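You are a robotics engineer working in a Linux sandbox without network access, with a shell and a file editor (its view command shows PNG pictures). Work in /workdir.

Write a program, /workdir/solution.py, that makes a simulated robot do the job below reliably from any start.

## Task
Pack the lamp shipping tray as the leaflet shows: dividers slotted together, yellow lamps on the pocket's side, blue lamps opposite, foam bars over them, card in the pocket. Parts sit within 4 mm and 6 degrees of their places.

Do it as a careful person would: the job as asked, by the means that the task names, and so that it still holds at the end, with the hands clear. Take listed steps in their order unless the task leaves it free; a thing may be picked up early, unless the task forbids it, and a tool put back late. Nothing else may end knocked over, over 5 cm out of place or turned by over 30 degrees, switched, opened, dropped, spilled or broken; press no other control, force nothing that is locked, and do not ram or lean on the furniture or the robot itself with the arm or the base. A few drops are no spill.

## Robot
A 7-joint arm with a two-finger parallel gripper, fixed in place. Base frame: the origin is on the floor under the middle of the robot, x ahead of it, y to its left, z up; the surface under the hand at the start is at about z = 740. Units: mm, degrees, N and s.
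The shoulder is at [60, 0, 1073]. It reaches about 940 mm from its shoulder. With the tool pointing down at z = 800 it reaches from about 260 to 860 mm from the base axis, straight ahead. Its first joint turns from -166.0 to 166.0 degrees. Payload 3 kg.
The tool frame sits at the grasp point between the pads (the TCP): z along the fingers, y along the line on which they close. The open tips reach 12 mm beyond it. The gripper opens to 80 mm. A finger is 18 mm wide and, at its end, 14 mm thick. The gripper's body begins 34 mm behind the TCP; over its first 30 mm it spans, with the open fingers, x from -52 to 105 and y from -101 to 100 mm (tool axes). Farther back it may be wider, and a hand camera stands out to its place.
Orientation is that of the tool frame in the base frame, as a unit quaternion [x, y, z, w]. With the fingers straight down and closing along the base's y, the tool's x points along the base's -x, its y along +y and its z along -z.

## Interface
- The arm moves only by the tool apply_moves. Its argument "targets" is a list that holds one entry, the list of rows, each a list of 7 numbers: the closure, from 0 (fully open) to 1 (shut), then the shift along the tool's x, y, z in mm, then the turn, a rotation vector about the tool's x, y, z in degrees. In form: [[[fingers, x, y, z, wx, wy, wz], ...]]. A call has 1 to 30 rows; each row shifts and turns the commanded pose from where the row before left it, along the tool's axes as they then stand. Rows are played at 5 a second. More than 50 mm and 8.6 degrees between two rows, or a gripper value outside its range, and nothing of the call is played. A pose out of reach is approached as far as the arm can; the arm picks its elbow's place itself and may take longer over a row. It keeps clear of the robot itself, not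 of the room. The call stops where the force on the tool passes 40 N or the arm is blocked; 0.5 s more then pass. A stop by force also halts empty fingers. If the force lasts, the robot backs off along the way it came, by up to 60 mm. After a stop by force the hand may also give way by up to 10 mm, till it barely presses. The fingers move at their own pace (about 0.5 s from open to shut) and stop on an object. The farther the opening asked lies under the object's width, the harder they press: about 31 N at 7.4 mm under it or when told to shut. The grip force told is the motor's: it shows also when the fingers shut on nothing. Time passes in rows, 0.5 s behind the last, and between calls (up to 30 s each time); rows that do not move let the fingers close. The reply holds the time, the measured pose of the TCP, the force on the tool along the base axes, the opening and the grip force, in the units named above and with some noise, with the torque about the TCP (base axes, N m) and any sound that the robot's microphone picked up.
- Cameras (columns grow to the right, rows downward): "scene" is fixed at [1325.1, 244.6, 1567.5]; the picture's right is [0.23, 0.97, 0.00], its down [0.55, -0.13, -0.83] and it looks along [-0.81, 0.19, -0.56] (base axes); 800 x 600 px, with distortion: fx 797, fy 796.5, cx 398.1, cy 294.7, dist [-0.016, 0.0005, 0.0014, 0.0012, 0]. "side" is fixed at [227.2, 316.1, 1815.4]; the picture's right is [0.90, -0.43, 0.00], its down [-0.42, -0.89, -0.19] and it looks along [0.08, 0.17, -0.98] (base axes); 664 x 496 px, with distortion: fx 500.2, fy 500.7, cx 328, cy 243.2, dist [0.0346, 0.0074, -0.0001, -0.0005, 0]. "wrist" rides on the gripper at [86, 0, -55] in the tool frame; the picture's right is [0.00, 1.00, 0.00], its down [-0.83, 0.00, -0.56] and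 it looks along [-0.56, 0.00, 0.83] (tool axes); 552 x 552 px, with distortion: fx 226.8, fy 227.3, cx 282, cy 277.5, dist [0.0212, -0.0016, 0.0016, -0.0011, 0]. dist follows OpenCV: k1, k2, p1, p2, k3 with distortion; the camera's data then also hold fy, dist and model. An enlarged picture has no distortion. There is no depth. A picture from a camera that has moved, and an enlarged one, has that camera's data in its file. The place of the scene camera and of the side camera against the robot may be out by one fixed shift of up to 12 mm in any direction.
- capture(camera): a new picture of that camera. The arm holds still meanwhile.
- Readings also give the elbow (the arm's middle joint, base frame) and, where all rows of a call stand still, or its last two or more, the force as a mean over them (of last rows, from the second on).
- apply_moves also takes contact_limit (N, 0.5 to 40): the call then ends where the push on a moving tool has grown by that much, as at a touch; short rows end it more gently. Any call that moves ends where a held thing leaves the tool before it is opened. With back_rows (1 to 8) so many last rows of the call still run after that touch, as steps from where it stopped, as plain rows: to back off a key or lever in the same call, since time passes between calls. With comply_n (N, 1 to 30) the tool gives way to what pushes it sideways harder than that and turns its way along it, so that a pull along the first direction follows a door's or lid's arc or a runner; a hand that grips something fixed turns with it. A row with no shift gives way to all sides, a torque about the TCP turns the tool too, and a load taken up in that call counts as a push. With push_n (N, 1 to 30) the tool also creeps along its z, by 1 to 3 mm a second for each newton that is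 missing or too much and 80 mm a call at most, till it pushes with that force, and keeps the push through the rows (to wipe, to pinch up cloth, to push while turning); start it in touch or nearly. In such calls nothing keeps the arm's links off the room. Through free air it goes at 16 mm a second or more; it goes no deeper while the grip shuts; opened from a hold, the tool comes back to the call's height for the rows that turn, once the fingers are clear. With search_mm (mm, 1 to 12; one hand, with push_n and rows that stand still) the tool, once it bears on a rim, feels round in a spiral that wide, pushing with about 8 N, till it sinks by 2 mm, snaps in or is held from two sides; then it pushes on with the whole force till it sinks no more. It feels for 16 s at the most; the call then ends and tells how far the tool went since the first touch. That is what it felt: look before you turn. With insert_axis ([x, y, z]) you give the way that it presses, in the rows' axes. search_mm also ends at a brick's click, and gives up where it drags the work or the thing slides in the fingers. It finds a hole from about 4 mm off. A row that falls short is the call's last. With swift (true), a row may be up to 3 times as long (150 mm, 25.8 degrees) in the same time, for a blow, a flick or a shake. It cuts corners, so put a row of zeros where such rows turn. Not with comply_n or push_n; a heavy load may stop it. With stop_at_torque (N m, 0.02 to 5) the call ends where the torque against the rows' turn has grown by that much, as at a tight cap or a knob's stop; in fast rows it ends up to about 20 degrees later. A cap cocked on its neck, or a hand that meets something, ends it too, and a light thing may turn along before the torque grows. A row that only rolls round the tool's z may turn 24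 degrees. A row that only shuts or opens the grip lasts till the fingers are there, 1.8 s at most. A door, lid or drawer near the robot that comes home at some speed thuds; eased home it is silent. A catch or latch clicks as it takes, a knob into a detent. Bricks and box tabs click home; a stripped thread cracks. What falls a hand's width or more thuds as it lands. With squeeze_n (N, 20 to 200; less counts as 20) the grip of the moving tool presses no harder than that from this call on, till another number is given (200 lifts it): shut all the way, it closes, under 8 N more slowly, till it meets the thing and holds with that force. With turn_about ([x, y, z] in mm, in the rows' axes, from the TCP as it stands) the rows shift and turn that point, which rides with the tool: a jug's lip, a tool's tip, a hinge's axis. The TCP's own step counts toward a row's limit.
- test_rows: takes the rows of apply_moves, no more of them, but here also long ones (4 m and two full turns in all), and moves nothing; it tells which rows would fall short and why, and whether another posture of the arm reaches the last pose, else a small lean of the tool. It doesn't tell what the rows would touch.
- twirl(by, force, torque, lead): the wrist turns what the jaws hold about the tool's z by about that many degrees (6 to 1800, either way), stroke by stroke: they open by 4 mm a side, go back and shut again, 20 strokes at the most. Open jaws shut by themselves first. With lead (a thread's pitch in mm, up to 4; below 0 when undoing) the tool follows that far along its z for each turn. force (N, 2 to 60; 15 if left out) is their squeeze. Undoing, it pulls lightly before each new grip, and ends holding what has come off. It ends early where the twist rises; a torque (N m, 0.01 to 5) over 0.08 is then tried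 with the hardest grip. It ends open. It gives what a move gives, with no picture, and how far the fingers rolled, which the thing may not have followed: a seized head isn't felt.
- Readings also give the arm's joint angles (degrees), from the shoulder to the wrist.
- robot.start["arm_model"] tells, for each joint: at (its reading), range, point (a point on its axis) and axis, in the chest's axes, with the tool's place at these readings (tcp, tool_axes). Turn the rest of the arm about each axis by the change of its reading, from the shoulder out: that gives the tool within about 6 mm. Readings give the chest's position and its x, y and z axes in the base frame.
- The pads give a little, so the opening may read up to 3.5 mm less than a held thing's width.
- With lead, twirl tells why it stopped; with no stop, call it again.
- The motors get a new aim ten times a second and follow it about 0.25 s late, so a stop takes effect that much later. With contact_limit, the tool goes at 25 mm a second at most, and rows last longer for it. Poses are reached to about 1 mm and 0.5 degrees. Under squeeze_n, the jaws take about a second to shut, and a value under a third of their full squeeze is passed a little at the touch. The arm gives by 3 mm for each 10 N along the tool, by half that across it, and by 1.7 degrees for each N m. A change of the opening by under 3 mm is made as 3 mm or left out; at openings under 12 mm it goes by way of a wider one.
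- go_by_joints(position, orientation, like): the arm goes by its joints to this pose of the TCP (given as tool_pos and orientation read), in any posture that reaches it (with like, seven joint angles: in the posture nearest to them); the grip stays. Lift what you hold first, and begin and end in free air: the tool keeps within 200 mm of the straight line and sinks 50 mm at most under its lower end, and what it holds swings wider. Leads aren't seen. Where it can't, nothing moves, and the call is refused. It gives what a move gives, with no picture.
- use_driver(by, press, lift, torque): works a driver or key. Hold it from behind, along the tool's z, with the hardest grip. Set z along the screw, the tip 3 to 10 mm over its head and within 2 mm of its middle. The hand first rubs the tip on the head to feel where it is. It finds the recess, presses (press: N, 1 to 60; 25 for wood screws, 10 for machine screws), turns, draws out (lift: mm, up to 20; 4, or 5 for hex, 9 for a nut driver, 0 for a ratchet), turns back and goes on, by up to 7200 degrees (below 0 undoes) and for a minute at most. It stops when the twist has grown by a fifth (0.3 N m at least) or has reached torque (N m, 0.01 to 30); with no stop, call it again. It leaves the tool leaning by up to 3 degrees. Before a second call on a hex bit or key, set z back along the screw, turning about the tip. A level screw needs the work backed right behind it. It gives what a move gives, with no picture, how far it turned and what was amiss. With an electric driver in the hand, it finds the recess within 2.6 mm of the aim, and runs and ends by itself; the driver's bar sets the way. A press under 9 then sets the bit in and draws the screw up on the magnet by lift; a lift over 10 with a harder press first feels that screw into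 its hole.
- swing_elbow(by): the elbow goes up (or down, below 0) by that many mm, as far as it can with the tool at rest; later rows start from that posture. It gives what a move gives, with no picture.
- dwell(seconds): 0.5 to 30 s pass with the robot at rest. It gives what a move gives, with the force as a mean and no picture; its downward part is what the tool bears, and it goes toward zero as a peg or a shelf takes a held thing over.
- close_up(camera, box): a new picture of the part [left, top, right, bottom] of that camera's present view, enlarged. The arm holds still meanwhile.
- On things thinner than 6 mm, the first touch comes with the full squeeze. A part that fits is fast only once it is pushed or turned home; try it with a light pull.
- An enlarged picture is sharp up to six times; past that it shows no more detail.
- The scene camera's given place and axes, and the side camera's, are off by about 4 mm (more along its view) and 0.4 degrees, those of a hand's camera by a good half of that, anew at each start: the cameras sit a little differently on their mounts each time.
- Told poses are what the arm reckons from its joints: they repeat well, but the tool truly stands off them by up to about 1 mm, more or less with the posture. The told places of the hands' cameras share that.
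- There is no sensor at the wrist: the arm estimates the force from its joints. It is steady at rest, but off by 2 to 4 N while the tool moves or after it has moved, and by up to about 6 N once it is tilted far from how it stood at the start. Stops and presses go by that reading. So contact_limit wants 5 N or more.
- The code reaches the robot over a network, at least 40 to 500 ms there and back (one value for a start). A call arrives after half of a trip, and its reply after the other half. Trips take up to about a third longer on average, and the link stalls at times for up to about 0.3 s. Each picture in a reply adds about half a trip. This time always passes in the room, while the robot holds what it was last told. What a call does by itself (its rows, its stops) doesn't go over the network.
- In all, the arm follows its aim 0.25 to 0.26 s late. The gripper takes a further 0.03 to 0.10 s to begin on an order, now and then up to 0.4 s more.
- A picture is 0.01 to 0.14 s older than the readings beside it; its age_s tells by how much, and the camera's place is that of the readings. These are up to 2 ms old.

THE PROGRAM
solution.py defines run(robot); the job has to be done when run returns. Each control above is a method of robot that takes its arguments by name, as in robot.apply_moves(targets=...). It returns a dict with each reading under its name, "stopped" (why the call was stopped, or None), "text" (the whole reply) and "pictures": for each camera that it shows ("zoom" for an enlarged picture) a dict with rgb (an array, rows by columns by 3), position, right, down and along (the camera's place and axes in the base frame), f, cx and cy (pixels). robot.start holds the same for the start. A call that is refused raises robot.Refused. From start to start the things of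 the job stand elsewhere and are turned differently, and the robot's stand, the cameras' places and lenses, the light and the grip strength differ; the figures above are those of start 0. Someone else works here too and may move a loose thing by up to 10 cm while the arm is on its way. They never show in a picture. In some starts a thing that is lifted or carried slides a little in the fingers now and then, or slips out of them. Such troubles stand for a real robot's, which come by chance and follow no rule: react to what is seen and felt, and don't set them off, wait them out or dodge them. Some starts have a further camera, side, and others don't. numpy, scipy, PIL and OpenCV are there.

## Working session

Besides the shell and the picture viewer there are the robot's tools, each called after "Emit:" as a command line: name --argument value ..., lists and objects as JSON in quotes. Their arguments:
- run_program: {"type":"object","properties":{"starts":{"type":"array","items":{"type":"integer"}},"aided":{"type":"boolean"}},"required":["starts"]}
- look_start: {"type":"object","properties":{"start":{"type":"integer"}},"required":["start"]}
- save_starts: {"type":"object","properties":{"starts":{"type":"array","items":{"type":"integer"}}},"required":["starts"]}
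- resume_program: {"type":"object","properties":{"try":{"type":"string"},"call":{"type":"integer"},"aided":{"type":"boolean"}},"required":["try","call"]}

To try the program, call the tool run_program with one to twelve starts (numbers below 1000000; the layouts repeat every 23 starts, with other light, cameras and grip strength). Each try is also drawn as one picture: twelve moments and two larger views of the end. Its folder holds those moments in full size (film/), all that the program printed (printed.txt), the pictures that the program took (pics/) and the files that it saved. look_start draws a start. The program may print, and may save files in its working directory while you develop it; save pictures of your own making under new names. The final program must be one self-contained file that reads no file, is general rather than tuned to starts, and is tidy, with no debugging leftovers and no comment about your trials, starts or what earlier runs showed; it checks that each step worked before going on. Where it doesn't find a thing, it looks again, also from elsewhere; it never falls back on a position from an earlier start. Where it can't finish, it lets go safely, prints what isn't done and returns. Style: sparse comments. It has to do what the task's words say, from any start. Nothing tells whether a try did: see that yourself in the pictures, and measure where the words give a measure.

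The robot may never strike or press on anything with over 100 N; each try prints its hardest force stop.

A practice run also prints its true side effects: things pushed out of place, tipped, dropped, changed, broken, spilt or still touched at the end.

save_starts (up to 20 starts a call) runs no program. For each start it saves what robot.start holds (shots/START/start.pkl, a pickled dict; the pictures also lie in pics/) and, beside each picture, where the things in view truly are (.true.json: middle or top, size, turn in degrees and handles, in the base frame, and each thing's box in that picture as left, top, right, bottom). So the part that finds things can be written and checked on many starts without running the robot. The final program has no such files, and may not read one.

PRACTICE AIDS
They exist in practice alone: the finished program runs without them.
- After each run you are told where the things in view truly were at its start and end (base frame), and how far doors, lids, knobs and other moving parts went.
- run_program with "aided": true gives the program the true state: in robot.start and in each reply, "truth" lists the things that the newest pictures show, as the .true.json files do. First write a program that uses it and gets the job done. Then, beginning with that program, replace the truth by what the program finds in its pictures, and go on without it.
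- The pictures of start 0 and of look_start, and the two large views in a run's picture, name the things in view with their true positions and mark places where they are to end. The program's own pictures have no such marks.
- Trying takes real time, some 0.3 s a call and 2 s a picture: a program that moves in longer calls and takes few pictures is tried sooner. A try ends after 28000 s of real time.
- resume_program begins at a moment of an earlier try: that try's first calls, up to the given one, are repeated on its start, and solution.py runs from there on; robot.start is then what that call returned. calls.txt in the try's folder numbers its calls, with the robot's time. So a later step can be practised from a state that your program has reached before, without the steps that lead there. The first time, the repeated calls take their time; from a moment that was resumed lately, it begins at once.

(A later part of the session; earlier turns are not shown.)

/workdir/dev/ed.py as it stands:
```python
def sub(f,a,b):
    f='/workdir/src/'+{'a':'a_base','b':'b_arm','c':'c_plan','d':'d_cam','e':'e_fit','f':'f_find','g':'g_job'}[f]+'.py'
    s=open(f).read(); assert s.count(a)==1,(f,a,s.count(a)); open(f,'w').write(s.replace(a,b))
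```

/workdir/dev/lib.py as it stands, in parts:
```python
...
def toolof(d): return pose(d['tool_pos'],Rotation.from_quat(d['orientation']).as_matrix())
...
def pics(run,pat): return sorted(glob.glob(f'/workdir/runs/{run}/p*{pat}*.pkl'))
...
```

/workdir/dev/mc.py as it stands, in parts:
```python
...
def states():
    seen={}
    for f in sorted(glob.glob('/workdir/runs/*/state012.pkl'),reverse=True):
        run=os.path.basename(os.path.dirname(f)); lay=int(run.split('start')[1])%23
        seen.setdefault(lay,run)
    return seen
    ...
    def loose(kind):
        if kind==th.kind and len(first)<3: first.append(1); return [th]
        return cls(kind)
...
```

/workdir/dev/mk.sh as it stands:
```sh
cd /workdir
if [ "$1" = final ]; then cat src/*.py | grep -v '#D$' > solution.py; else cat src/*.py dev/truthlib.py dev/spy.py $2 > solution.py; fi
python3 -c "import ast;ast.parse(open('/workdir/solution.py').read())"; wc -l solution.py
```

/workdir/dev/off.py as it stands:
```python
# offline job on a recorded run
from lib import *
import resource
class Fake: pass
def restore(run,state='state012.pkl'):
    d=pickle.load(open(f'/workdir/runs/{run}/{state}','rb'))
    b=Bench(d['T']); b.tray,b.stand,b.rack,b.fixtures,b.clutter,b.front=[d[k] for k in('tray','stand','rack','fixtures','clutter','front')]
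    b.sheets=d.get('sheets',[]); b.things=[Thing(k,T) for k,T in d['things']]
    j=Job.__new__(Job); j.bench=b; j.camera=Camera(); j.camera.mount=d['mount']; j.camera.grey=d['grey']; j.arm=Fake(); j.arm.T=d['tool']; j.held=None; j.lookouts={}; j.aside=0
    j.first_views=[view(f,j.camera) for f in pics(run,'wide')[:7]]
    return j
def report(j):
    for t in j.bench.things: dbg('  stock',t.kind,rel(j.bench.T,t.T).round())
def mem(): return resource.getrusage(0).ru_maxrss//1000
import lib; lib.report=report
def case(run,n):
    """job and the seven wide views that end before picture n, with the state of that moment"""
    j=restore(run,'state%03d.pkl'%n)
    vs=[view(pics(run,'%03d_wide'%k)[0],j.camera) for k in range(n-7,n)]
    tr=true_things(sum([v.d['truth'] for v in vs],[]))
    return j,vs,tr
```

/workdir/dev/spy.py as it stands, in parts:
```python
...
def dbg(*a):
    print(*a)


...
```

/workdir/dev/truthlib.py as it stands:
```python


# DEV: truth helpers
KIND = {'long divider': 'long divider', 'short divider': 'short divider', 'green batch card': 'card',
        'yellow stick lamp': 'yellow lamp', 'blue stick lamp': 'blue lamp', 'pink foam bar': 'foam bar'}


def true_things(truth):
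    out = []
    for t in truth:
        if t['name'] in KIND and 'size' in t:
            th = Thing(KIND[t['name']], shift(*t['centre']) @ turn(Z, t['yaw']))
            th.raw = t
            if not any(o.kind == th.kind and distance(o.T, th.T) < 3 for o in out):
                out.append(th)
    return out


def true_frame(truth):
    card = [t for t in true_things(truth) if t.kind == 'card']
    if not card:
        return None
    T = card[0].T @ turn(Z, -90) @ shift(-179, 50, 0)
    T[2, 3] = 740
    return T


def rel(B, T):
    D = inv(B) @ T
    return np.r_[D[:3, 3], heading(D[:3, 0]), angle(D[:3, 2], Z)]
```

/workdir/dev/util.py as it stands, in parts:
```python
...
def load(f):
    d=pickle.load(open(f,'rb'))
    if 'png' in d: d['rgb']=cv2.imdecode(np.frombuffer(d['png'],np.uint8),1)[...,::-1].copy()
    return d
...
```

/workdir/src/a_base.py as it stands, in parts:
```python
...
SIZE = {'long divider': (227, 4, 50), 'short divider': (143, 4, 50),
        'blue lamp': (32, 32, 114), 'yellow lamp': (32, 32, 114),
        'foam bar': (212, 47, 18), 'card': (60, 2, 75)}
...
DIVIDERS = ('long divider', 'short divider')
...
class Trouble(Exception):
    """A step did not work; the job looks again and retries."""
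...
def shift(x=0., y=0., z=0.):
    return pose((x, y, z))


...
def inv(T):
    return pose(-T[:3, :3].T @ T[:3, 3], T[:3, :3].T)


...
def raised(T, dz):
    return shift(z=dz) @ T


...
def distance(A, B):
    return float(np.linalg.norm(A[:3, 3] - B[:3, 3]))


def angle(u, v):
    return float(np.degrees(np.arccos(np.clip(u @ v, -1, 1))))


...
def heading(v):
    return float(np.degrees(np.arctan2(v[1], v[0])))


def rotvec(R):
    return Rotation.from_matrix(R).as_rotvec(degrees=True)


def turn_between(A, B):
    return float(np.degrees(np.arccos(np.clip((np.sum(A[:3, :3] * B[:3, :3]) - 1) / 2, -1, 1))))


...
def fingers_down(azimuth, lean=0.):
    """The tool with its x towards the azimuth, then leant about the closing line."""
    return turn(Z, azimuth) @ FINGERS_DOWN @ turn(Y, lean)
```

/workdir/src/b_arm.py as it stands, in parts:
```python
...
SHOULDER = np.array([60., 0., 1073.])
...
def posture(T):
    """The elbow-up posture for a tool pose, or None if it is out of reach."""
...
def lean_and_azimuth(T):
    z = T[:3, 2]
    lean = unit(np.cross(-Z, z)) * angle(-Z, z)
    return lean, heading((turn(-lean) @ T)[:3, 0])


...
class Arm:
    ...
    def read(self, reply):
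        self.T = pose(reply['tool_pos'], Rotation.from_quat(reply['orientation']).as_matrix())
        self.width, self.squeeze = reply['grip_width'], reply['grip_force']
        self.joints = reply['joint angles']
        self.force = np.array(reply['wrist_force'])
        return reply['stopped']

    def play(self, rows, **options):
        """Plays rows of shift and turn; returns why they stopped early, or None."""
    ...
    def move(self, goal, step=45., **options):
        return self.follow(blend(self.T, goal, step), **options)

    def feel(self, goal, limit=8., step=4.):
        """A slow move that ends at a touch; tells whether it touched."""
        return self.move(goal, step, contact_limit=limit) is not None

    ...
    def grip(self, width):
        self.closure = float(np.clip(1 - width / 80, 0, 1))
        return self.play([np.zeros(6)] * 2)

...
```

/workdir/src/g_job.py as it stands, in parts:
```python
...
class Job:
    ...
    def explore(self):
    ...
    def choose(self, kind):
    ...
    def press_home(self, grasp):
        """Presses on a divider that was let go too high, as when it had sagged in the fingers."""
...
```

View /workdir/v/m5.png

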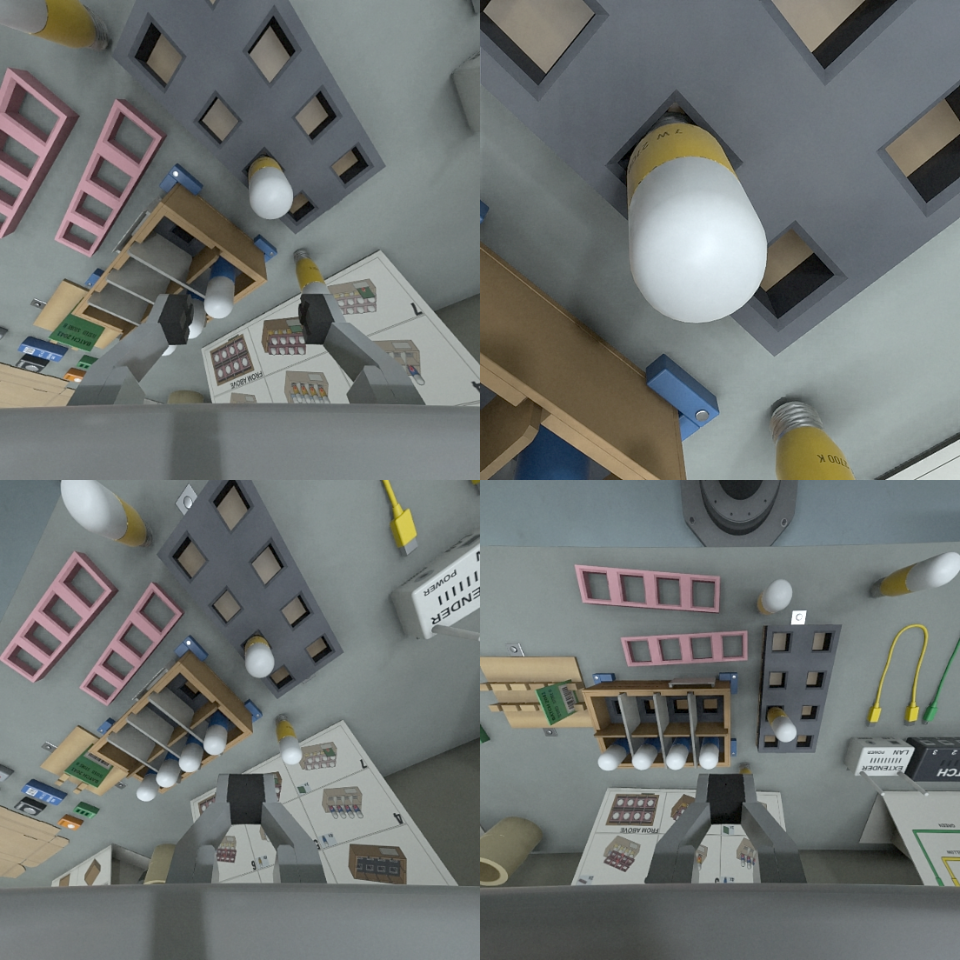

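```bash
cd /workdir && grep -E "gripped|STAGE|packs" runs/028_start68/printed.txt | tail -22 | head -14 | cut -c1-170; python3 - <<'EOF'
import pickle
s=pickle.load(open('/workdir/shots/0/start.pkl','rb'))
for j in s['arm_model']['joints'] if isinstance(s['arm_model'],dict) and 'joints' in s['arm_model'] else [s['arm_model']]: print(j)
EOF
cd dev; python3 - <<'EOF'
from off import *
r='028_start68'; j=restore(r)
for n in list(range(69,76))+list(range(84,93)):
    f=pics(r,'%03d_'%n)[0]; d=load(f); T=toolof(d); l,a=lean_and_azimuth(T); print(f[-18:],rel(j.bench.T,T)[:3].round(),l.round(),round(a))
EOF
```

```text
   gripped 30.8 23.6 off [ 0.4  0.5 -0.1]  [66. 47. -5. 84.  4. 49. 15.]
blue lamp packs cost 100 G [ 0.  0. 38.] [-0. 42.  0.] from [-438.  -74.   18.   25.   86.] to [81. 33. 63. -0.  0.] [call 260 p50 t423 real 291 cpu 109 553MB]
   gripped 30.6 23.7 off [ 0.2  0.  -0.3]  [ 86.  72.   1.  52. -32.  95. -37.]
blue lamp STAGE cost 106 G [ 0.  0. 32.] [ -0. -90.   0.] from [-384.  -78.   16. -136.   90.] to [-360. -149.   57.  -15.    0.] [call 308 p59 t478 real 357 cpu 141 562M
   gripped 30.8 24.0 off [-0.7 -0.   0.9]  [ 85.  40. -11. 114.  16.  28.  62.]
blue lamp packs cost 40 G [ 0.  0. 38.] [-0.  0.  0.] from [-357. -151.   57.  -30.    0.] to [-27.  33.  63. -30.   0.] [call 331 p63 t546 real 374 cpu 143 562MB]
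   gripped 30.8 24.1 off [-0.1 -0.7 -0.7]  [ 74.  20.  -3. 131.   2.  28. -35.]
blue lamp STAGE cost 81 G [ 0.  0. 32.] [ -0. -90.   0.] from [-336.  -71.   16. -130.   90.] to [-340.  -69.   57.   -0.    0.] [call 351 p67 t576 real 396 cpu 150 562MB
   gripped 30.6 23.9 off [ 0.  -0.6 -0.7]  [ 85.  38. -15. 118.  22.  26.  48.]
blue lamp STAGE cost 221 G [ 6.  0. 38.] [-0. 80.  0.] from [-321.  -86.   16.  163.   90.] to [ 340. -209.   57.  -90.    0.] [call 397 p76 t633 real 448 cpu 174 562MB]
   gripped 30.4 23.8 off [-0.1 -0.2 -0.3]  [  68.   34.    1.  122.  -38.   32. -108.]
blue lamp packs cost 41 G [ 0.  0. 38.] [-0.  0.  0.] from [ 341. -203.   57.  -90.    0.] to [  81.   33.   63. -135.    0.] [call 419 p80 t700 real 466 cpu 176 562MB]
   gripped 30.8 24.4 off [-0.6  0.3  1. ]  [ 136.  -44. -136.  106.  -42.   47.  -22.]
yellow lamp packs cost 38 G [ 0.  0. 38.] [-0.  0.  0.] from [-202.  -19.   65. -135.    0.] to [ -81.  -33.   63. -135.    0.] [call 441 p84 t732 real 489 cpu 184 562MB]
{'at': [54.82, -8.89, 54.86, 127.06, 8.53, 58.44, 104.91], 'range': [[-164.0, 164.0], [-99.0, 99.0], [-164.0, 164.0], [6.0, 174.0], [-164.0, 164.0], [-33.0, 179.0], [-209.0, 119.0]], 'point': [[60.0, 0.0, 0.0], [60.0, 0.0, 0.0], [31.9, -39.9, 312.2], [3.8, 37.3, 319.5], [-102.9, 391.6, 187.6], [-102.9, 391.6, 187.6], [-125.4, 476.5, 80.5]], 'axis': [[0.0, 0.0, 1.0], [-0.8174, 0.5761, 0.0], [-0.089, -0.1263, 0.988], [-0.9359, -0.3287, -0.1263], [-0.2183, 0.823, -0.5244], [-0.9666, -0.2564, -0.0001], [0.0003, -0.0011, -1.0]], 'slides': [False, False, False, False, False, False, False], 'tcp': [-125.4, 476.4, -19.5], 'tool_axes': [[-1.0, 0.0009, -0.0003], [0.0009, 1.0, -0.0011], [0.0003, -0.0011, -1.0]]}
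rt68/p069_wide.pkl [-111.  105.  310.] [-7.  7.  0.] -135
rt68/p070_wide.pkl [-313.   88.  311.] [-7.  7.  0.] -135
rt68/p071_wide.pkl [-330.  -85.  311.] [-7.  7.  0.] -135
rt68/p072_wide.pkl [-110.  -85.  310.] [-7.  7.  0.] -135
rt68/p073_wide.pkl [109. -86. 311.] [-7.  7.  0.] -135
rt68/p074_wide.pkl [330. -87. 311.] [-7.  7.  0.] -135
rt68/p075_wide.pkl [191.  24. 312.] [-7.  7.  0.] -135
re_yellow_lamp.pkl [-169.  -12.  192.] [ 0.  0. -0.] 180
ow_yellow_lamp.pkl [-171.  -14.  184.] [ 0. -0.  0.] 179
rt68/p086_wide.pkl [-167.   -8.  261.] [ 0.  0. -0.] -179
rt68/p087_wide.pkl [-166.   -7.  261.] [ 0.  0. -0.] -179
rt68/p088_wide.pkl [-180.  -17.  269.] [ 0.  1. -0.] -175
rt68/p089_wide.pkl [-111.  -86.  311.] [-7.  7.  0.] -135
rt68/p090_wide.pkl [110. -86. 311.] [-7.  7.  0.] -135
rt68/p091_wide.pkl [329. -86. 311.] [-7.  7.  0.] -135
rt68/p092_wide.pkl [213.   5. 311.] [-6.  7.  0.] -136
```

```bash
cd /workdir && python3 - <<'EOF'
import glob,re,numpy as np
for f in sorted(glob.glob('runs/0[12]*/printed.txt')):
    J=[]
    for l in open(f):
        if 'gripped' in l:
            m=re.findall(r'\[([^\]]*)\]',l)
            v=[float(x) for x in m[-1].split()]
            if len(v)==7: J.append(v)
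    if J:
        J=np.array(J); k=np.argmax(abs(J[:,2])); k5=np.argmax(abs(J[:,4]))
        if abs(J[k,2])>45 or abs(J[k5,4])>100: print(f[5:-12],len(J),J[k].astype(int),J[k5].astype(int), (abs(J[:,2])>45).sum())
EOF
```

```text
013_start13 2 [ 24  56  -6  79   1  47 -33] [-30  49  -3 134 116  94 -92] 0
014_start1 9 [ 105  -61 -145  130   94   60  -96] [ 105  -61 -145  130   94   60  -96] 1
027_start23 8 [ 98  30  22 136  50  14  60] [  69   23   11  146 -117    7   34] 0
027_start25 12 [ 28  29  24 152  25 -18 -93] [  23   23   -3  143 -105   18    3] 0
027_start27 9 [-86 -28 146 147  59  18 -45] [  59   36   18  123  -64   21 -172] 5
028_start68 14 [ 136  -44 -136  106  -42   47  -22] [ 136  -44 -136  106  -42   47  -22] 1
028_start88 22 [  75   46   24  126 -128   81  -20] [  75   46   24  126 -128   81  -20] 0
```

```bash
cd /workdir && python3 - <<'EOF'
import pickle,numpy as np
for s in range(23):
    d=pickle.load(open(f'shots/{s}/start.pkl','rb')); print(s,np.round(d['joint angles']).astype(int),np.round(d['tool_pos']).astype(int),end=' | ' if s%2==0 else '\n')
EOF
cat > /tmp/t.py <<'EOF'

def run(robot):
    np.set_printoptions(suppress=True, precision=1)
    arm = Arm(robot)
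    print(arm.joints, arm.T[:3, 3], robot.start['elbow'])
    arm.move(raised(arm.T, 1080 - arm.T[2, 3]))
    print(arm.joints, arm.T[:3, 3])
    T = shift(450, 250, 1080) @ fingers_down(-135, 0)
    for like in ([30, 10, 0, 110, 0, 30, 0],):
        try:
            r = robot.go_by_joints(position=list(T[:3, 3]), orientation=list(Rotation.from_matrix(T[:3, :3]).as_quat()), like=like)
            print(r['text'])
        except robot.Refused as e:
            print('refused', e)
EOF
cat src/a_base.py src/b_arm.py /tmp/t.py > solution.py
```

```text
0 [ 55  -9  55 127   8  58 105] [-125  476 1054] | 1 [ 34 -18   2 142   1  56  35] [ 415  251 1047]
2 [ 55 -12  48 128  11  60  97] [ -68  480 1067] | 3 [-45 -10  -2 134   0  55 -47] [ 385 -353 1039]
4 [ 45  -7   0 134   0  53  45] [ 404  346 1025] | 5 [ 36 -22   0 144   0  58  36] [ 397  247 1056]
6 [ 62  -9   0 133   0  56  63] [ 283  431 1047] | 7 [ 75 -18   7 137   3  62  81] [ 115  440 1080]
8 [ 75 -16   0 143   0  52  75] [ 172  423 1023] | 9 [ 27 -18   2 142   1  56  28] [ 439  208 1048]
10 [ 15 -17   0 146   0  51  15] [ 469  110 1015] | 11 [ 30 -20   0 135   0  65  31] [ 441  227 1102]
12 [ 72 -31  17 148  10  62  82] [  60  382 1071] | 13 [ 40 -14   0 146   0  48  41] [389 282 999]
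14 [ 42 -12   1 145   0  48  43] [380 301 996] | 15 [ 70 -26  20 150  10  56  81] [  63  392 1036]
16 [ 40 -13   1 145   0  48  41] [390 289 998] | 17 [  7 -17   0 142   0  55   7] [ 490   55 1038]
18 [ 14 -36   1 150   1  66  14] [ 401   88 1091] | 19 [ 57 -18  -6 138  -2  60  52] [ 339  342 1074]
20 [ 60 -19   1 142   0  57  61] [ 269  376 1054] | 21 [ 72 -14   0 144   0  50  73] [ 191  420 1006]
22 [ 72 -12   0 129   0  62  72] [ 211  460 1087] | 
```

Emit:
resume_program --try "028_start68" --call 441

```text
start 68: the program ran to its end; ended at 738 s after 2 calls; force stops 0; side effects: none; picture: runs/029_start68/film.png
truly, at the start (base frame, mm): long divider middle [779.0, 98.0, 771.0], turned 45.0 degrees; short divider middle [709.0, 168.0, 771.0], turned 45.0 degrees; short divider middle [732.0, 145.0, 771.0], turned 45.0 degrees; short divider middle [755.0, 122.0, 771.0], turned 45.0 degrees; green batch card middle [685.0, 192.0, 783.0], turned 45.0 degrees; yellow stick lamp middle [330.0, 337.0, 797.0], turned -28.0 degrees; yellow stick lamp middle [575.0, 550.0, 797.0], turned -126.0 degrees; yellow stick lamp middle [438.0, 483.0, 805.0], turned -45.0 degrees; yellow stick lamp middle [189.0, 450.0, 797.0], turned 174.0 degrees; pink foam bar middle [442.0, 196.0, 749.0], turned -49.0 degrees; blue stick lamp middle [292.0, 561.0, 797.0], turned -21.0 degrees; blue stick lamp middle [347.0, 486.0, 805.0], turned -45.0 degrees; blue stick lamp middle [399.0, 633.0, 797.0], turned -13.0 degrees; blue stick lamp middle [340.0, 603.0, 797.0], turned 25.0 degrees; pink foam bar middle [470.0, 289.0, 749.0], turned -42.0 degrees; lamp shipping tray middle [591.0, 351.0, 775.0], turned -45.0 degrees
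truly, at the end (base frame, mm): long divider middle [594.0, 353.0, 799.0], turned 135.0 degrees; short divider middle [594.0, 353.0, 799.0], turned 45.0 degrees; short divider middle [633.0, 315.0, 799.0], turned 45.0 degrees; short divider middle [556.0, 391.0, 799.0], turned 45.0 degrees; green batch card middle [685.0, 192.0, 783.0], turned 45.0 degrees; yellow stick lamp middle [330.0, 337.0, 797.0], turned -28.0 degrees; yellow stick lamp middle [575.0, 550.0, 797.0], turned -126.0 degrees; yellow stick lamp middle [438.0, 483.0, 805.0], turned -45.0 degrees; yellow stick lamp middle [189.0, 450.0, 797.0], turned 174.0 degrees; pink foam bar middle [442.0, 196.0, 749.0], turned -49.0 degrees; blue stick lamp middle [598.0, 396.0, 803.0], turned -50.0 degrees; blue stick lamp middle [675.0, 319.0, 803.0], turned 120.0 degrees; blue stick lamp middle [636.0, 357.0, 803.0], turned -12.0 degrees; blue stick lamp middle [559.0, 434.0, 803.0], turned 26.0 degrees; pink foam bar middle [470.0, 289.0, 749.0], turned -42.0 degrees; lamp shipping tray middle [591.0, 350.0, 775.0], turned -45.0 degrees
[161.3, -57.0, -116.4, 88.2, -53.5, 69.3, 54.6] [676.  318.6 916.3] [354.1, -21.0, 1214.1]
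[161.2, -48.5, -108.1, 77.8, -45.4, 85.2, 50.0] [ 674.8  319.1 1079.5]
time_s: 738.3
tool_pos: [449.8, 249.8, 1080.4]
orientation: [-0.382, 0.924, 0.002, 0.001]
wrist_force: [-0.3, 0.6, 1.8]
moment: [-0.16, 0.28, -0.12]
grip_width: 80.1
grip_force: 0.1
joint angles: [32.6, -15.0, -0.1, 133.8, 0.2, 61.0, -12.5]
elbow: [58.1, -1.0, 1400.2]
chest position: [-0.1, 0.0, 1073.0]
chest axes: [[1.0, 0.0, 0.0], [0.0, 1.0, 0.0], [0.0, 0.0, 1.0]]
```

```bash
cd /workdir && grep -v "^       " runs/028_start88/printed.txt | grep -v "stock [byfc]" | sed -n '9,70p' | cut -c1-200
```

```text
  stock short divider [245. -50.  31.  90.   0.] err[-0.4  0.3  0. ] tilt 0/0
  stock short divider [212. -50.  31.  90.   0.] err[-0.2 -0.7  0. ] tilt 0/0
  missing {} front -275.0 [call 46 p12 t59 real 112 cpu 49 364MB]
long divider packs cost 17 G [-40.   0.  22.] [-0.  0.  0.] from [341. -33.  25. -82.   0.] to [ 0.  0. 59.  0.  0.] [call 46 p12 t59 real 112 cpu 49 364MB]
   look e0.61 c0.32 shift [-0.2  0.6  0. ] err[-0.6 -1.   0. ] tilt 0/0
   look e0.55 c0.28 shift [0.  0.1 0. ] err[-0.7 -0.9  0. ] tilt 0/0
   gripped 3.4 24.9 off [ 0.  -0.5 -0.4]  [ 18.  58.   3.  71.  -3.  51. -31.]
   in hand err[ 2.6 -0.4  8.3] tilt 0/8
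   down (0, 0) aim -3 touched height 26.7 [ 0.8 -1.3  1.2] 3.4
   pressed, left 24.700000000000045 [-0.4  0.   1.9]
Looking again: the divider is not down
[call 66 p14 t126 real 128 cpu 50 364MB]
  TRUE long divider [ -3.  -0.  77. 180.] 9
  stock long divider [-3. -0. 78.  1. 10.] err[-0.4 -0.2  0.6] tilt 10/9
  stock short divider [278. -50.  31.  90.   0.] err[0.1 0.2 0. ] tilt 0/0
  stock short divider [245. -50.  31.  90.   0.] err[-0.5  0.3  0. ] tilt 0/0
  stock short divider [212. -50.  31.  90.   0.] err[-0.5 -0.7  0. ] tilt 0/0
  missing {} front -275.0 [call 102 p21 t162 real 181 cpu 91 486MB]
long divider packs cost 3 G [ 0.  0. 22.] [-0.  0.  0.] from [-3. -0. 78.  1. 10.] to [ 0.  0. 59.  0.  0.] [call 102 p21 t162 real 181 cpu 91 486MB]
   look e0.55 c0.35 shift [-0.6  0.1 -0.4] err[-1.1 -0.1  0.3] tilt 10/9
   look e0.54 c0.34 shift [-0.1  0.  -0. ] err[-1.2 -0.1  0.3] tilt 10/9
   gripped 3.6 25.2 off [ 0.5  0.9 -0.3]  [ 29.  41.  19.  97.  -3.  44. -90.]
   in hand err[-1.3 -0.4  0.4] tilt 0/1
   down (0, 0) aim -3  height 0.1 [-1.6 -1.8  5.2] 3.6
   seated e0.57 c0.38 [0.4 1.  0.  0.1 0. ]
   rests e0.57 c0.38 [0.4 1.  0.  0.1 0. ] err[ 0.3 -0.3  0. ] tilt 0/0 true err[-0.2 -1.4  0. ] tilt 0/0
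short divider packs cost 43 G [19.  0. 22.] [-0.  0.  0.] from [245. -50.  31. -90.   0.] to [ 54.   0.  59. -90.   0.] [call 122 p24 t221 real 199 cpu 92 486MB]
   look e0.57 c0.38 shift [-0.3  0.3  0. ] err[-0.9 -0.   0. ] tilt 0/0
   look e0.62 c0.37 shift [ 0.3 -0.1  0. ] err[-0.8  0.3  0. ] tilt 0/0
   gripped 3.4 25.4 off [ 0.6 -1.1  0.4]  [ 28.  40.  -4. 104.   4.  36. -22.]
   in hand err[0.  0.6 0. ] tilt 0/0
   down (0, 0) aim -3 touched height 0.7 [-0.2 -0.9  1.9] 3.4
   seated e0.49 c0.38 [-0.4 -0.6  0.   0.1  0. ]
   rests e0.49 c0.38 [-0.4 -0.6  0.   0.1  0. ] err[-0.5  0.5  0. ] tilt 0/0 true err[0.1 0.1 0. ] tilt 0/0
short divider packs cost 33 G [19.  0. 22.] [-0.  0.  0.] from [278. -50.  31. -90.   0.] to [  0.   0.  59. -90.   0.] [call 143 p27 t252 real 209 cpu 93 486MB]
   look e0.57 c0.38 shift [0.2 0.3 0. ] err[-0.2  0.4  0. ] tilt 0/0
   look e0.61 c0.36 shift [ 0.9 -0.   0. ] err[-0.1  1.3  0. ] tilt 0/0
   gripped 3.4 24.5 off [-0.1 -0.9 -0.1]  [ 25.  42.  -3. 101.   4.  37. -25.]
   in hand err[ 0.3  1.1 -0.2] tilt 0/0
   down (0, 0) aim -3  height -0.2 [-0.8 -1.8  4.4] 3.4
   seated e0.48 c0.38 [-0.3 -0.5  0.  -0.   0. ]
   rests e0.48 c0.38 [-0.3 -0.5  0.  -0.   0. ] err[-0.7  0.3  0. ] tilt 0/0 true err[-0.2  0.   0. ] tilt 0/0
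short divider packs cost 56 G [44.  0. 22.] [-0. 12.  0.] from [212. -50.  31. -90.   0.] to [-54.   0.  59. -90.   0.] [call 162 p30 t280 real 220 cpu 94 486MB]
   look e0.57 c0.38 shift [-0.8  0.3  0. ] err[-0.8 -1.5  0. ] tilt 0/0
   look e0.49 c0.33 shift [-0.1  0.2  0. ] err[-1.  -1.6  0. ] tilt 0/0
   gripped 3.6 25.2 off [-0.7  0.6 -0.6]  [ 24.  34.   3. 121.   7.  14. -25.]
   in hand err[ 0.1 -0.6 -0.1] tilt 0/0
   down (0, 0) aim -3 touched height 15.9 [-1.3 -2.2 -1. ] 3.4
   pressed, left 11.5 [-1.   0.5  3.1]
Looking again: the divider is not down
[call 186 p32 t320 real 234 cpu 95 486MB]
  TRUE short divider [-55.  -0.  79.  90.] 11
  stock short divider [-55.  -1.  79.  90.  11.] err[-0.2 -0.6  0.3] tilt 11/11
  missing {} front -275.0 [call 217 p39 t349 real 263 cpu 111 504MB]
short divider packs cost 21 G [19.  0. 22.] [-0.  0.  0.] from [-55.  -1.  79. -90.  11.] to [-54.   0.  59. -90.   0.] [call 217 p39 t349 real 263 cpu 111 504MB]
   look e0.45 c0.38 shift [0.1 0.2 0.5] err[-0.4 -0.6  0.8] tilt 11/11
   look e0.53 c0.36 shift [-1.9  0.1 -2.5] err[-0.4 -2.  -2. ] tilt 13/11
   gripped 3.4 25.5 off [ 0.6  0.4 -0.1]  [ 52.  34.  -1. 113.  -4.  21.  11.]
   in hand err[ 0.5 -1.4 -1.2] tilt 0/2
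   down (0, 0) aim -3  height -1.2 [-2.9 -2.4  4.6] 3.6
   seated e0.52 c0.38 [ 1.2 -0.7  0.   0.2  0. ]
   rests e0.52 c0.38 [ 1.2 -0.7  0.   0.2  0. ] err[-0.4 -3.3  0. ] tilt 0/0 true err[ 0.3 -2.1  0. ] tilt 0/0
```

```bash
cd /workdir/dev && cat > /tmp/e.py <<'EOF'
import sys; sys.path.insert(0,'/workdir/dev')
from ed import sub
sub('b','''    def play(self, rows, **options):
        """Plays rows of shift and turn; returns why they stopped early, or None."""
        for k in range(0, len(rows), 30):
            part = [[self.closure, *map(float, row)] for row in rows[k:k + 30]]
            stopped = self.read(self.robot.apply_moves(targets=[part], **options))
            if stopped:
                return stopped
        return None

    def follow(self, poses, **options):
        steps = [inv(A) @ B for A, B in zip([self.T] + poses, poses)]
        return self.play([np.r_[S[:3, 3], rotvec(S[:3, :3])] for S in steps], **options)
''','''    def follow(self, poses, **options):
        """Goes through the poses; returns why it stopped early, or None."""
        steps = [inv(A) @ B for A, B in zip([self.T] + poses, poses)]
        rows = [[self.closure, *S[:3, 3].tolist(), *rotvec(S[:3, :3]).tolist()] for S in steps]
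        for k in range(0, len(rows), 30):
            stopped = self.read(self.robot.apply_moves(targets=[rows[k:k + 30]], **options))
            goal = poses[k:k + 30][-1]
            if stopped or distance(self.T, goal) > 15 or turn_between(self.T, goal) > 6:
                return stopped or 'the arm fell short'
        return None
''')
sub('b','''        return self.play([np.zeros(6)] * 2)
''','''        self.follow([self.T] * 2)
''')
sub('b','''            self.read(self.robot.swing_elbow(by=200))
''','''            self.read(self.robot.swing_elbow(by=200))

    @property
    def wound(self):
        return abs(self.joints[2]) > 80 or abs(self.joints[4]) > 110

    def unwind(self, T):
        """Goes to a pose in free air, in the arm's plain posture."""
        plain = [heading(T[:3, 3] - SHOULDER), 0, 0, 120, 0, 60, -45]
        self.read(self.robot.go_by_joints(position=T[:3, 3].tolist(), like=plain,
                                          orientation=Rotation.from_matrix(T[:3, :3]).as_quat().tolist()))
''')
sub('g','''    def lookout(self, x, y, height):
''','''    def unwind(self):
        """Turning the hand on its side can leave the arm wound up against its joints' limits."""
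        arm = self.arm
        if arm.wound:
            dbg('UNWIND', np.round(arm.joints))  #D
            arm.move(raised(arm.T, self.bench.top + 380 - arm.T[2, 3]))
            arm.unwind(self.lookout(-60, -170, 450))

    def lookout(self, x, y, height):
''')
sub('g','''                if not self.first_views:
                    self.explore()
                elif upset:
''','''                if self.bench:
                    self.unwind()
                if not self.first_views:
                    self.explore()
                elif upset:
''')
sub('g','''    def press_home(self, grasp):
        """Presses on a divider that was let go too high, as when it had sagged in the fingers."""
        arm = self.arm
        arm.grip(0)
        arm.feel(raised(grasp, 12), 12, 2)
        height = arm.T[2, 3] - grasp[2, 3]
        dbg('   pressed, left', height - 15, arm.force)  #D
        arm.move(raised(grasp, 77))
        if height > 21:
            raise Trouble('the divider is not down')
''','''    def press_home(self, kind, seat, G):
        """Presses down a divider that had sagged in the fingers: first its high end, then where it was held."""
        arm = self.arm
        arm.grip(0)
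        for x in (np.copysign(SIZE[kind][0] / 2 - 22, G[0, 3]) - G[0, 3], 0):
            touch = raised(seat @ shift(x) @ G, 15)
            arm.move(raised(touch, 70))
            arm.feel(raised(touch, -3), 12, 2)
            height = arm.T[2, 3] - touch[2, 3]
            dbg('   pressed, left', height, arm.force)  #D
            arm.move(raised(touch, 70))
        if height > 6:
            raise Trouble('the divider is not down')
''')
sub('g','self.press_home(seat @ G)','self.press_home(kind, seat, G)')
EOF
python3 /tmp/e.py; cat sag.py; sh mk.sh dev dev/sag.py
```

```text
# DEV: sagged holds on purpose
ONLY = ('long divider', 'short divider')
_pick, _undone = Job.pick, Job.undone
SAG = dict(rng=None, last=None)
for _k in ONLY:
    HOLDS[_k] = [h for h in HOLDS[_k] if abs(h.G[0, 3]) > 1]


def pick(self, plan):
    if SAG['rng'] is None:
        SAG['rng'] = np.random.default_rng(int(self.robot.start['pictures']['scene']['rgb'].sum()))
    key = (plan.thing.kind, len(self.bench.vacant(plan.thing.kind)))
    if not plan.final or key == SAG['last']:
        return _pick(self, plan)
    SAG['last'] = key
    hold, th = plan.hold, SAG['rng'].uniform(4, 11) * (.8 if 'long' in key[0] else 1)
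    plan.hold = copy.copy(hold)
    p = hold.G[:3, 3]
    plan.hold.G = shift(*p) @ shift(z=.33 * th) @ turn(Y, th * np.sign(p[0])) @ shift(*-p) @ hold.G
    print('DROP sag', key, '%.1f' % th, 'at', p[0])
    _pick(self, plan)
    plan.hold, plan.G = hold, hold.G
    return hold.G


Job.pick = pick
Job.undone = lambda self: [k for k in _undone(self) if k in ONLY]
2078 solution.py
```

Emit:
run_program --starts '[23,25,27,38]' --aided true

```text
start 23: the program ran to its end; ended at 524 s after 310 calls; force stops 0; side effects: none; picture: runs/030_start23/film.png
truly, at the start (base frame, mm): long divider middle [669.0, 552.0, 765.0], turned 88.0 degrees; short divider middle [532.0, 570.0, 771.0], turned 90.0 degrees; short divider middle [565.0, 570.0, 771.0], turned 90.0 degrees; short divider middle [598.0, 570.0, 771.0], turned 90.0 degrees; green batch card middle [499.0, 570.0, 783.0], turned 90.0 degrees; yellow stick lamp middle [148.0, 733.0, 797.0], turned -103.0 degrees; yellow stick lamp middle [-9.0, 763.0, 797.0], turned -6.0 degrees; yellow stick lamp middle [129.0, 386.0, 797.0], turned 116.0 degrees; yellow stick lamp middle [81.0, 758.0, 797.0], turned 162.0 degrees; pink foam bar middle [291.0, 392.0, 749.0], turned 175.0 degrees; blue stick lamp middle [-35.0, 566.0, 797.0], turned 39.0 degrees; blue stick lamp middle [-19.0, 675.0, 797.0], turned 0.0 degrees; blue stick lamp middle [52.0, 601.0, 805.0], turned 0.0 degrees; blue stick lamp middle [-34.0, 439.0, 797.0], turned -53.0 degrees; pink foam bar middle [341.0, 483.0, 749.0], turned -1.0 degrees; remote middle [727.0, 435.0, 748.0], turned -3.0 degrees
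truly, at the end (base frame, mm): long divider middle [320.0, 621.0, 799.0], turned 180.0 degrees; short divider middle [266.0, 622.0, 799.0], turned 90.0 degrees; short divider middle [374.0, 621.0, 799.0], turned 90.0 degrees; short divider middle [320.0, 621.0, 799.0], turned 90.0 degrees; green batch card middle [499.0, 570.0, 783.0], turned 90.0 degrees; yellow stick lamp middle [148.0, 733.0, 797.0], turned -103.0 degrees; yellow stick lamp middle [-9.0, 763.0, 797.0], turned -6.0 degrees; yellow stick lamp middle [129.0, 386.0, 797.0], turned 116.0 degrees; yellow stick lamp middle [81.0, 758.0, 797.0], turned 162.0 degrees; pink foam bar middle [291.0, 392.0, 749.0], turned 175.0 degrees; blue stick lamp middle [-35.0, 566.0, 797.0], turned 39.0 degrees; blue stick lamp middle [-19.0, 675.0, 797.0], turned 0.0 degrees; blue stick lamp middle [52.0, 601.0, 805.0], turned 0.0 degrees; blue stick lamp middle [-34.0, 439.0, 797.0], turned -53.0 degrees; pink foam bar middle [341.0, 483.0, 749.0], turned -1.0 degrees; lamp shipping tray middle [320.0, 617.0, 775.0], turned 0.0 degrees

start 25: the program ran to its end; ended at 542 s after 275 calls; force stops 0; side effects: none; picture: runs/030_start25/film.png
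truly, at the start (base frame, mm): long divider middle [632.0, 236.0, 765.0], turned 42.0 degrees; short divider middle [496.0, 310.0, 771.0], turned 45.0 degrees; short divider middle [520.0, 286.0, 771.0], turned 45.0 degrees; short divider middle [543.0, 263.0, 771.0], turned 45.0 degrees; green batch card middle [473.0, 333.0, 783.0], turned 45.0 degrees; yellow stick lamp middle [138.0, 537.0, 805.0], turned -45.0 degrees; yellow stick lamp middle [-10.0, 585.0, 797.0], turned 142.0 degrees; yellow stick lamp middle [226.0, 624.0, 805.0], turned -45.0 degrees; yellow stick lamp middle [24.0, 523.0, 797.0], turned -13.0 degrees; pink foam bar middle [163.0, 409.0, 749.0], turned -46.0 degrees; blue stick lamp middle [175.0, 488.0, 797.0], turned 83.0 degrees; blue stick lamp middle [283.0, 817.0, 797.0], turned -99.0 degrees; blue stick lamp middle [365.0, 702.0, 797.0], turned -51.0 degrees; blue stick lamp middle [96.0, 716.0, 797.0], turned 176.0 degrees; pink foam bar middle [312.0, 370.0, 749.0], turned -42.0 degrees; lamp shipping tray middle [379.0, 492.0, 775.0], turned -45.0 degrees
truly, at the end (base frame, mm): long divider middle [382.0, 496.0, 799.0], turned 135.0 degrees; short divider middle [421.0, 459.0, 799.0], turned 45.0 degrees; short divider middle [382.0, 496.0, 799.0], turned 45.0 degrees; short divider middle [345.0, 534.0, 799.0], turned 45.0 degrees; green batch card middle [473.0, 333.0, 783.0], turned 45.0 degrees; yellow stick lamp middle [138.0, 537.0, 805.0], turned -45.0 degrees; yellow stick lamp middle [-10.0, 585.0, 797.0], turned 142.0 degrees; yellow stick lamp middle [226.0, 624.0, 805.0], turned -45.0 degrees; yellow stick lamp middle [24.0, 523.0, 797.0], turned -13.0 degrees; pink foam bar middle [163.0, 409.0, 749.0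], turned -46.0 degrees; blue stick lamp middle [175.0, 488.0, 797.0], turned 83.0 degrees; blue stick lamp middle [283.0, 817.0, 797.0], turned -99.0 degrees; blue stick lamp middle [365.0, 702.0, 797.0], turned -51.0 degrees; blue stick lamp middle [96.0, 716.0, 797.0], turned 176.0 degrees; pink foam bar middle [312.0, 370.0, 749.0], turned -42.0 degrees; lamp shipping tray middle [380.0, 493.0, 775.0], turned -45.0 degrees

start 27: the program ran to its end; ended at 453 s after 263 calls; force stops 0; side effects: none; picture: runs/030_start27/film.png
truly, at the start (base frame, mm): long divider middle [811.0, 218.0, 765.0], turned 46.0 degrees; short divider middle [673.0, 274.0, 771.0], turned 45.0 degrees; short divider middle [697.0, 251.0, 771.0], turned 45.0 degrees; short divider middle [720.0, 228.0, 771.0], turned 45.0 degrees; green batch card middle [650.0, 298.0, 783.0], turned 45.0 degrees; yellow stick lamp middle [540.0, 740.0, 797.0], turned -166.0 degrees; yellow stick lamp middle [230.0, 635.0, 797.0], turned 69.0 degrees; yellow stick lamp middle [333.0, 441.0, 797.0], turned -175.0 degrees; yellow stick lamp middle [439.0, 748.0, 797.0], turned -106.0 degrees; pink foam bar middle [417.0, 291.0, 749.0], turned -41.0 degrees; blue stick lamp middle [220.0, 466.0, 797.0], turned -19.0 degrees; blue stick lamp middle [267.0, 422.0, 797.0], turned -153.0 degrees; blue stick lamp middle [419.0, 815.0, 797.0], turned 112.0 degrees; blue stick lamp middle [170.0, 539.0, 797.0], turned 116.0 degrees; pink foam bar middle [484.0, 339.0, 749.0], turned -49.0 degrees
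truly, at the end (base frame, mm): long divider middle [557.0, 459.0, 799.0], turned 135.0 degrees; short divider middle [518.0, 498.0, 799.0], turned 45.0 degrees; short divider middle [556.0, 459.0, 799.0], turned 45.0 degrees; short divider middle [595.0, 421.0, 799.0], turned 45.0 degrees; green batch card middle [650.0, 298.0, 783.0], turned 45.0 degrees; yellow stick lamp middle [540.0, 740.0, 797.0], turned -166.0 degrees; yellow stick lamp middle [230.0, 635.0, 797.0], turned 69.0 degrees; yellow stick lamp middle [333.0, 441.0, 797.0], turned -175.0 degrees; yellow stick lamp middle [439.0, 748.0, 797.0], turned -106.0 degrees; pink foam bar middle [417.0, 291.0, 749.0], turned -41.0 degrees; blue stick lamp middle [220.0, 466.0, 797.0], turned -19.0 degrees; blue stick lamp middle [267.0, 422.0, 797.0], turned -153.0 degrees; blue stick lamp middle [419.0, 815.0, 797.0], turned 112.0 degrees; blue stick lamp middle [170.0, 539.0, 797.0], turned 116.0 degrees; pink foam bar middle [484.0, 339.0, 749.0], turned -49.0 degrees; lamp shipping tray middle [555.0, 457.0, 775.0], turned -45.0 degrees

start 38: the program ran to its end; ended at 716 s after 414 calls; force stops 0; side effects: none; picture: runs/030_start38/film.png
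truly, at the start (base frame, mm): long divider middle [690.0, 159.0, 765.0], turned 40.0 degrees; short divider middle [567.0, 239.0, 771.0], turned 45.0 degrees; short divider middle [590.0, 216.0, 771.0], turned 45.0 degrees; short divider middle [614.0, 192.0, 771.0], turned 45.0 degrees; green batch card middle [544.0, 262.0, 783.0], turned 45.0 degrees; yellow stick lamp middle [388.0, 667.0, 797.0], turned 67.0 degrees; yellow stick lamp middle [97.0, 475.0, 797.0], turned -6.0 degrees; yellow stick lamp middle [112.0, 577.0, 797.0], turned 55.0 degrees; yellow stick lamp middle [139.0, 642.0, 797.0], turned -154.0 degrees; pink foam bar middle [216.0, 329.0, 749.0], turned 127.0 degrees; blue stick lamp middle [213.0, 667.0, 797.0], turned -170.0 degrees; blue stick lamp middle [206.0, 556.0, 805.0], turned -45.0 degrees; blue stick lamp middle [400.0, 788.0, 797.0], turned -82.0 degrees; blue stick lamp middle [293.0, 644.0, 805.0], turned -45.0 degrees; pink foam bar middle [333.0, 325.0, 749.0], turned -45.0 degrees; lamp shipping tray middle [450.0, 422.0, 775.0], turned -45.0 degrees
truly, at the end (base frame, mm): long divider middle [453.0, 426.0, 799.0], turned 135.0 degrees; short divider middle [416.0, 464.0, 799.0], turned 45.0 degrees; short divider middle [453.0, 425.0, 799.0], turned 45.0 degrees; short divider middle [491.0, 388.0, 799.0], turned 45.0 degrees; green batch card middle [544.0, 262.0, 783.0], turned 45.0 degrees; yellow stick lamp middle [388.0, 667.0, 797.0], turned 67.0 degrees; yellow stick lamp middle [97.0, 475.0, 797.0], turned -6.0 degrees; yellow stick lamp middle [112.0, 577.0, 797.0], turned 55.0 degrees; yellow stick lamp middle [139.0, 642.0, 797.0], turned -154.0 degrees; pink foam bar middle [216.0, 329.0, 749.0],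 turned 127.0 degrees; blue stick lamp middle [213.0, 667.0, 797.0], turned -170.0 degrees; blue stick lamp middle [206.0, 556.0, 805.0], turned -45.0 degrees; blue stick lamp middle [400.0, 788.0, 797.0], turned -82.0 degrees; blue stick lamp middle [293.0, 644.0, 805.0], turned -45.0 degrees; pink foam bar middle [333.0, 325.0, 749.0], turned -45.0 degrees; lamp shipping tray middle [451.0, 423.0, 775.0], turned -45.0 degrees
truly, parts that move: brown sample box inner wall turns from 90 (shut) to 0 (open) degrees: -0 at the start, -0 to -0 on the way, -0 at the end
```

```bash
cd /workdir && for d in runs/030_*; do echo == $d; grep -E "DROP|in hand|down \(|pressed|Looking|TRUE|stop@|stock (long|short).*tilt [0-9]*/([2-9]|[1-9][0-9])" $d/printed.txt | sed 's/  */ /g; s/\(left [-0-9]*\.[0-9]\)[0-9]*/\1/; s/\[[^]]*\]//g' | cut -c1-80 | tr '\n' '|' | sed 's/DROP/\nDROP/g'; echo; done
```

```text
== runs/030_start23

DROP sag ('long divider', 1) 8.4 at 40.0| in hand err tilt 0/8| down (0, 0) aim -3 touched height 26.4  3.4| pressed, left 35.5 | pressed, left 26.8 |Looking again: the divider is not down| stock long divider  err tilt 9/9| in hand err tilt 0/1| down (0, 0) aim -3 height -0.5  3.4|
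DROP sag ('short divider', 3) 9.3 at 19.0| in hand err tilt 0/9| down (0, 0) aim -3 touched height 32.6  3.4| down (-2.5, 0) aim -3 touched height 32.0  3.4| down (2.5, 0) aim -3 touched height 33.1  3.4| down (-5, 0) aim -3 touched height 31.6  3.4| down (0, 2) aim -3 touched height 32.5  3.4| down (0, -2) aim -3 touched height 32.5  3.4| down (5, 0) aim -3 touched height 30.0  3.4| pressed, left 34.7 | pressed, left 29.7 |Looking again: the divider is not down| stock short divider  err tilt 9/9| in hand err tilt 0/0| down (0, 0) aim -3 touched height 0.3  3.4|
DROP sag ('short divider', 2) 5.2 at 19.0| in hand err tilt 0/5| down (0, 0) aim -3 touched height 32.7  3.4| down (-2.5, 0) aim -3 touched height 13.2  3.4| pressed, left 0.3 | pressed, left 0.2 |
DROP sag ('short divider', 1) 8.6 at 44.0| in hand err tilt 0/9| down (0, 0) aim -3 touched height 34.7  3.4| down (-2.5, 0) aim -3 touched height 32.2  3.4| down (2.5, 0) aim -3 touched height 34.9  3.4| down (-5, 0) aim -3 touched height 4.0  3.4| pressed, left 1.7 | pressed, left 1.7 |
== runs/030_start25

DROP sag ('long divider', 1) 8.1 at -27.0| in hand err tilt 0/9| down (0, 0) aim -3 touched height 24.3  3.5| pressed, left 34.1 | pressed, left 23.5 |Looking again: the divider is not down| stock long divider  err tilt 10/9| in hand err tilt 0/1| down (0, 0) aim -3 touched height -0.1  3.5|
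DROP sag ('short divider', 3) 6.9 at 19.0| in hand err tilt 0/7| down (0, 0) aim -3 touched height 30.1  3.5| pressed, left 34.7 | pressed, left 29.6 |Looking again: the divider is not down| stock short divider  err tilt 9/9| in hand err tilt 0/1| down (0, 0) aim -3 touched height 1.5  3.5|
DROP sag ('short divider', 2) 5.7 at 19.0| in hand err tilt 0/5| down (0, 0) aim -3 touched height 31.3  3.5| down (-2.5, 0) aim -3 touched height 28.9  3.5| pressed, left 0.0 | pressed, left 0.0 |
DROP sag ('short divider', 1) 5.7 at -44.0| in hand err tilt 0/5| down (0, 0) aim -3 touched height 35.0  3.5| down (-2.5, 0) aim -3 touched height 15.2  3.5| pressed, left 0.2 | pressed, left 0.0 |
== runs/030_start27

DROP sag ('long divider', 1) 3.9 at -27.0| in hand err tilt 0/4| down (0, 0) aim -3 touched height 24.2  3.2| pressed, left 33.6 | pressed, left 23.1 |Looking again: the divider is not down| stock long divider  err tilt 9/9| in hand err tilt 0/0| down (0, 0) aim -3 height 0.3  3.2|
DROP sag ('short divider', 3) 6.6 at 19.0| in hand err tilt 0/7| down (0, 0) aim -3 touched height 30.6  3.2| pressed, left 34.6 | pressed, left 29.5 |Looking again: the divider is not down| stock short divider  err tilt 8/8| in hand err tilt 0/1| down (0, 0) aim -3 touched height 0.6  3.2|
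DROP sag ('short divider', 2) 6.2 at 19.0| in hand err tilt 0/6| down (0, 0) aim -3 touched height 31.6  3.2| down (-2.5, 0) aim -3 touched height 14.4  3.2| pressed, left 0.0 | pressed, left 0.0 |
DROP sag ('short divider', 1) 4.3 at 44.0| in hand err tilt 0/4| down (0, 0) aim -3 touched height 3.0  3.2|
== runs/030_start38

DROP sag ('long divider', 1) 7.4 at -27.0| in hand err tilt 0/7| down (0, 0) aim -3 touched height 26.7  3.0| pressed, left 33.1 | pressed, left 22.2 |Looking again: the divider is not down| stock long divider  err tilt 79/9|Looking again: the long divider is not where it was| stock long divider  err tilt 10/9| in hand err tilt 0/1| down (0, 0) aim -3 touched height 33.3  3.3| down (-2.5, 0) aim -3 touched height 32.3  3.3| down (2.5, 0) aim -3 touched height 34.0  3.3| down (-5, 0) aim -3 touched height 17.8  3.3| pressed, left 2.4 | pressed, left 13.2 |Looking again: the divider is not down| stock long divider  err tilt 10/10| in hand err tilt 0/1| down (0, 0) aim -3 touched height 0.7  3.3|
DROP sag ('short divider', 3) 10.3 at 19.0| in hand err tilt 0/10| down (0, 0) aim -3 touched height 33.5  3.0| down (-2.5, 0) aim -3 touched height 33.0  3.0| down (2.5, 0) aim -3 touched height 34.0  3.0| down (-5, 0) aim -3 touched height 32.8  3.0| down (0, 2) aim -3 touched height 33.4  3.0| down (0, -2) aim -3 touched height 59.1  3.0| down (5, 0) aim -3 touched height 34.2  3.0|Looking again: the short divider does not go in| in hand err tilt 0/1| down (0, 0) aim -3 touched height 0.2  3.3|
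DROP sag ('short divider', 2) 5.8 at 19.0| in hand err tilt 0/5| down (0, 0) aim -3 touched height 34.1  3.0| down (-2.5, 0) aim -3 touched height 9.2  3.0| pressed, left -1.2 | pressed, left -1.5 |
DROP sag ('short divider', 1) 4.6 at -44.0| in hand err tilt 0/5| down (0, 0) aim -3 touched height 9.0  3.0| pressed, left -1.7 | pressed, left -1.5 |
```

```bash
cd /workdir/dev && cat > /tmp/e.py <<'EOF'
import sys; sys.path.insert(0,'/workdir/dev')
from ed import sub
sub('g','''    def press_home(self, kind, seat, G):
        """Presses down a divider that had sagged in the fingers: first its high end, then where it was held."""
        arm = self.arm
        arm.grip(0)
        for x in (np.copysign(SIZE[kind][0] / 2 - 22, G[0, 3]) - G[0, 3], 0):
            touch = raised(seat @ shift(x) @ G, 15)
            arm.move(raised(touch, 70))
            arm.feel(raised(touch, -3), 12, 2)
            height = arm.T[2, 3] - touch[2, 3]
            dbg('   pressed, left', height, arm.force)  #D
            arm.move(raised(touch, 70))
        if height > 6:
            raise Trouble('the divider is not down')
''','''    def press_home(self, grasp):
        """Presses on a divider that was let go too high, as when it had sagged in the fingers."""
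        arm, touch = self.arm, raised(grasp, 15)
        arm.grip(0)
        arm.feel(raised(touch, -3), 12, 2)
        height = arm.T[2, 3] - touch[2, 3]
        dbg('   pressed, left %.1f' % height, arm.force)  #D
        arm.move(raised(touch, 70))
        if height > 6:
            raise Trouble('the divider is not down')
''')
sub('g','self.press_home(kind, seat, G)','self.press_home(seat @ G)')
sub('c','''(.8 if kind == 'short divider' else .3) * x''','''(.8 if kind in DIVIDERS else .3) * x''')
EOF
python3 /tmp/e.py; cat > m8.py <<'EOF'
from mc import *
S=states()
for lay in sorted(S):
    j=restore(S[lay]); b=j.bench; th=b.loose('long divider')[0]
    p=j.choose('long divider'); print(lay,'F' if p.final else 'R','%.0f'%p.cost,p.hold.G[:3,3].round(),round(angle(p.hold.G[:3,2],-Z)),end=' | ' if lay%3<2 else '\n')
EOF
python3 m8.py; sh mk.sh dev; sed -n '/^def finish/,$p' spy.py
```

```text
0 F 41 [27.  0. 22.] 12 | 1 R 157 [108.   7.   0.] 90 | 2 F 5 [ 0.  0. 22.] 0
3 R 110 [-100.    7.   -0.] 92 | 4 F 12 [ 0.  0. 22.] 0 | 5 F 26 [ 0.  0. 22.] 0
6 F 56 [ 0.  0. 22.] 12 | 7 F 32 [ 0.  0. 22.] 0 | 8 F 24 [ 0.  0. 22.] 0
9 F 6 [ 0.  0. 22.] 0 | 10 F 24 [ 0.  0. 22.] 0 | 11 F 24 [ 0.  0. 22.] 0
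12 F 24 [ 0.  0. 22.] 0 | 13 R 132 [100.   7.   0.] 89 | 14 F 24 [ 0.  0. 22.] 0
15 F 19 [ 0.  0. 22.] 0 | 16 F 27 [ 0.  0. 22.] 0 | 17 F 5 [ 0.  0. 22.] 0
18 F 5 [ 0.  0. 22.] 0 | 19 F 24 [ 0.  0. 22.] 0 | 20 F 5 [ 0.  0. 22.] 0
21 F 28 [ 0.  0. 22.] 0 | 22 F 28 [ 0.  0. 22.] 0 | 2046 solution.py
def finish(job):
    if job.bench:
        save(job, 'state_end.pkl')
    print('END', calls())
    print(' ' * 2500)
```

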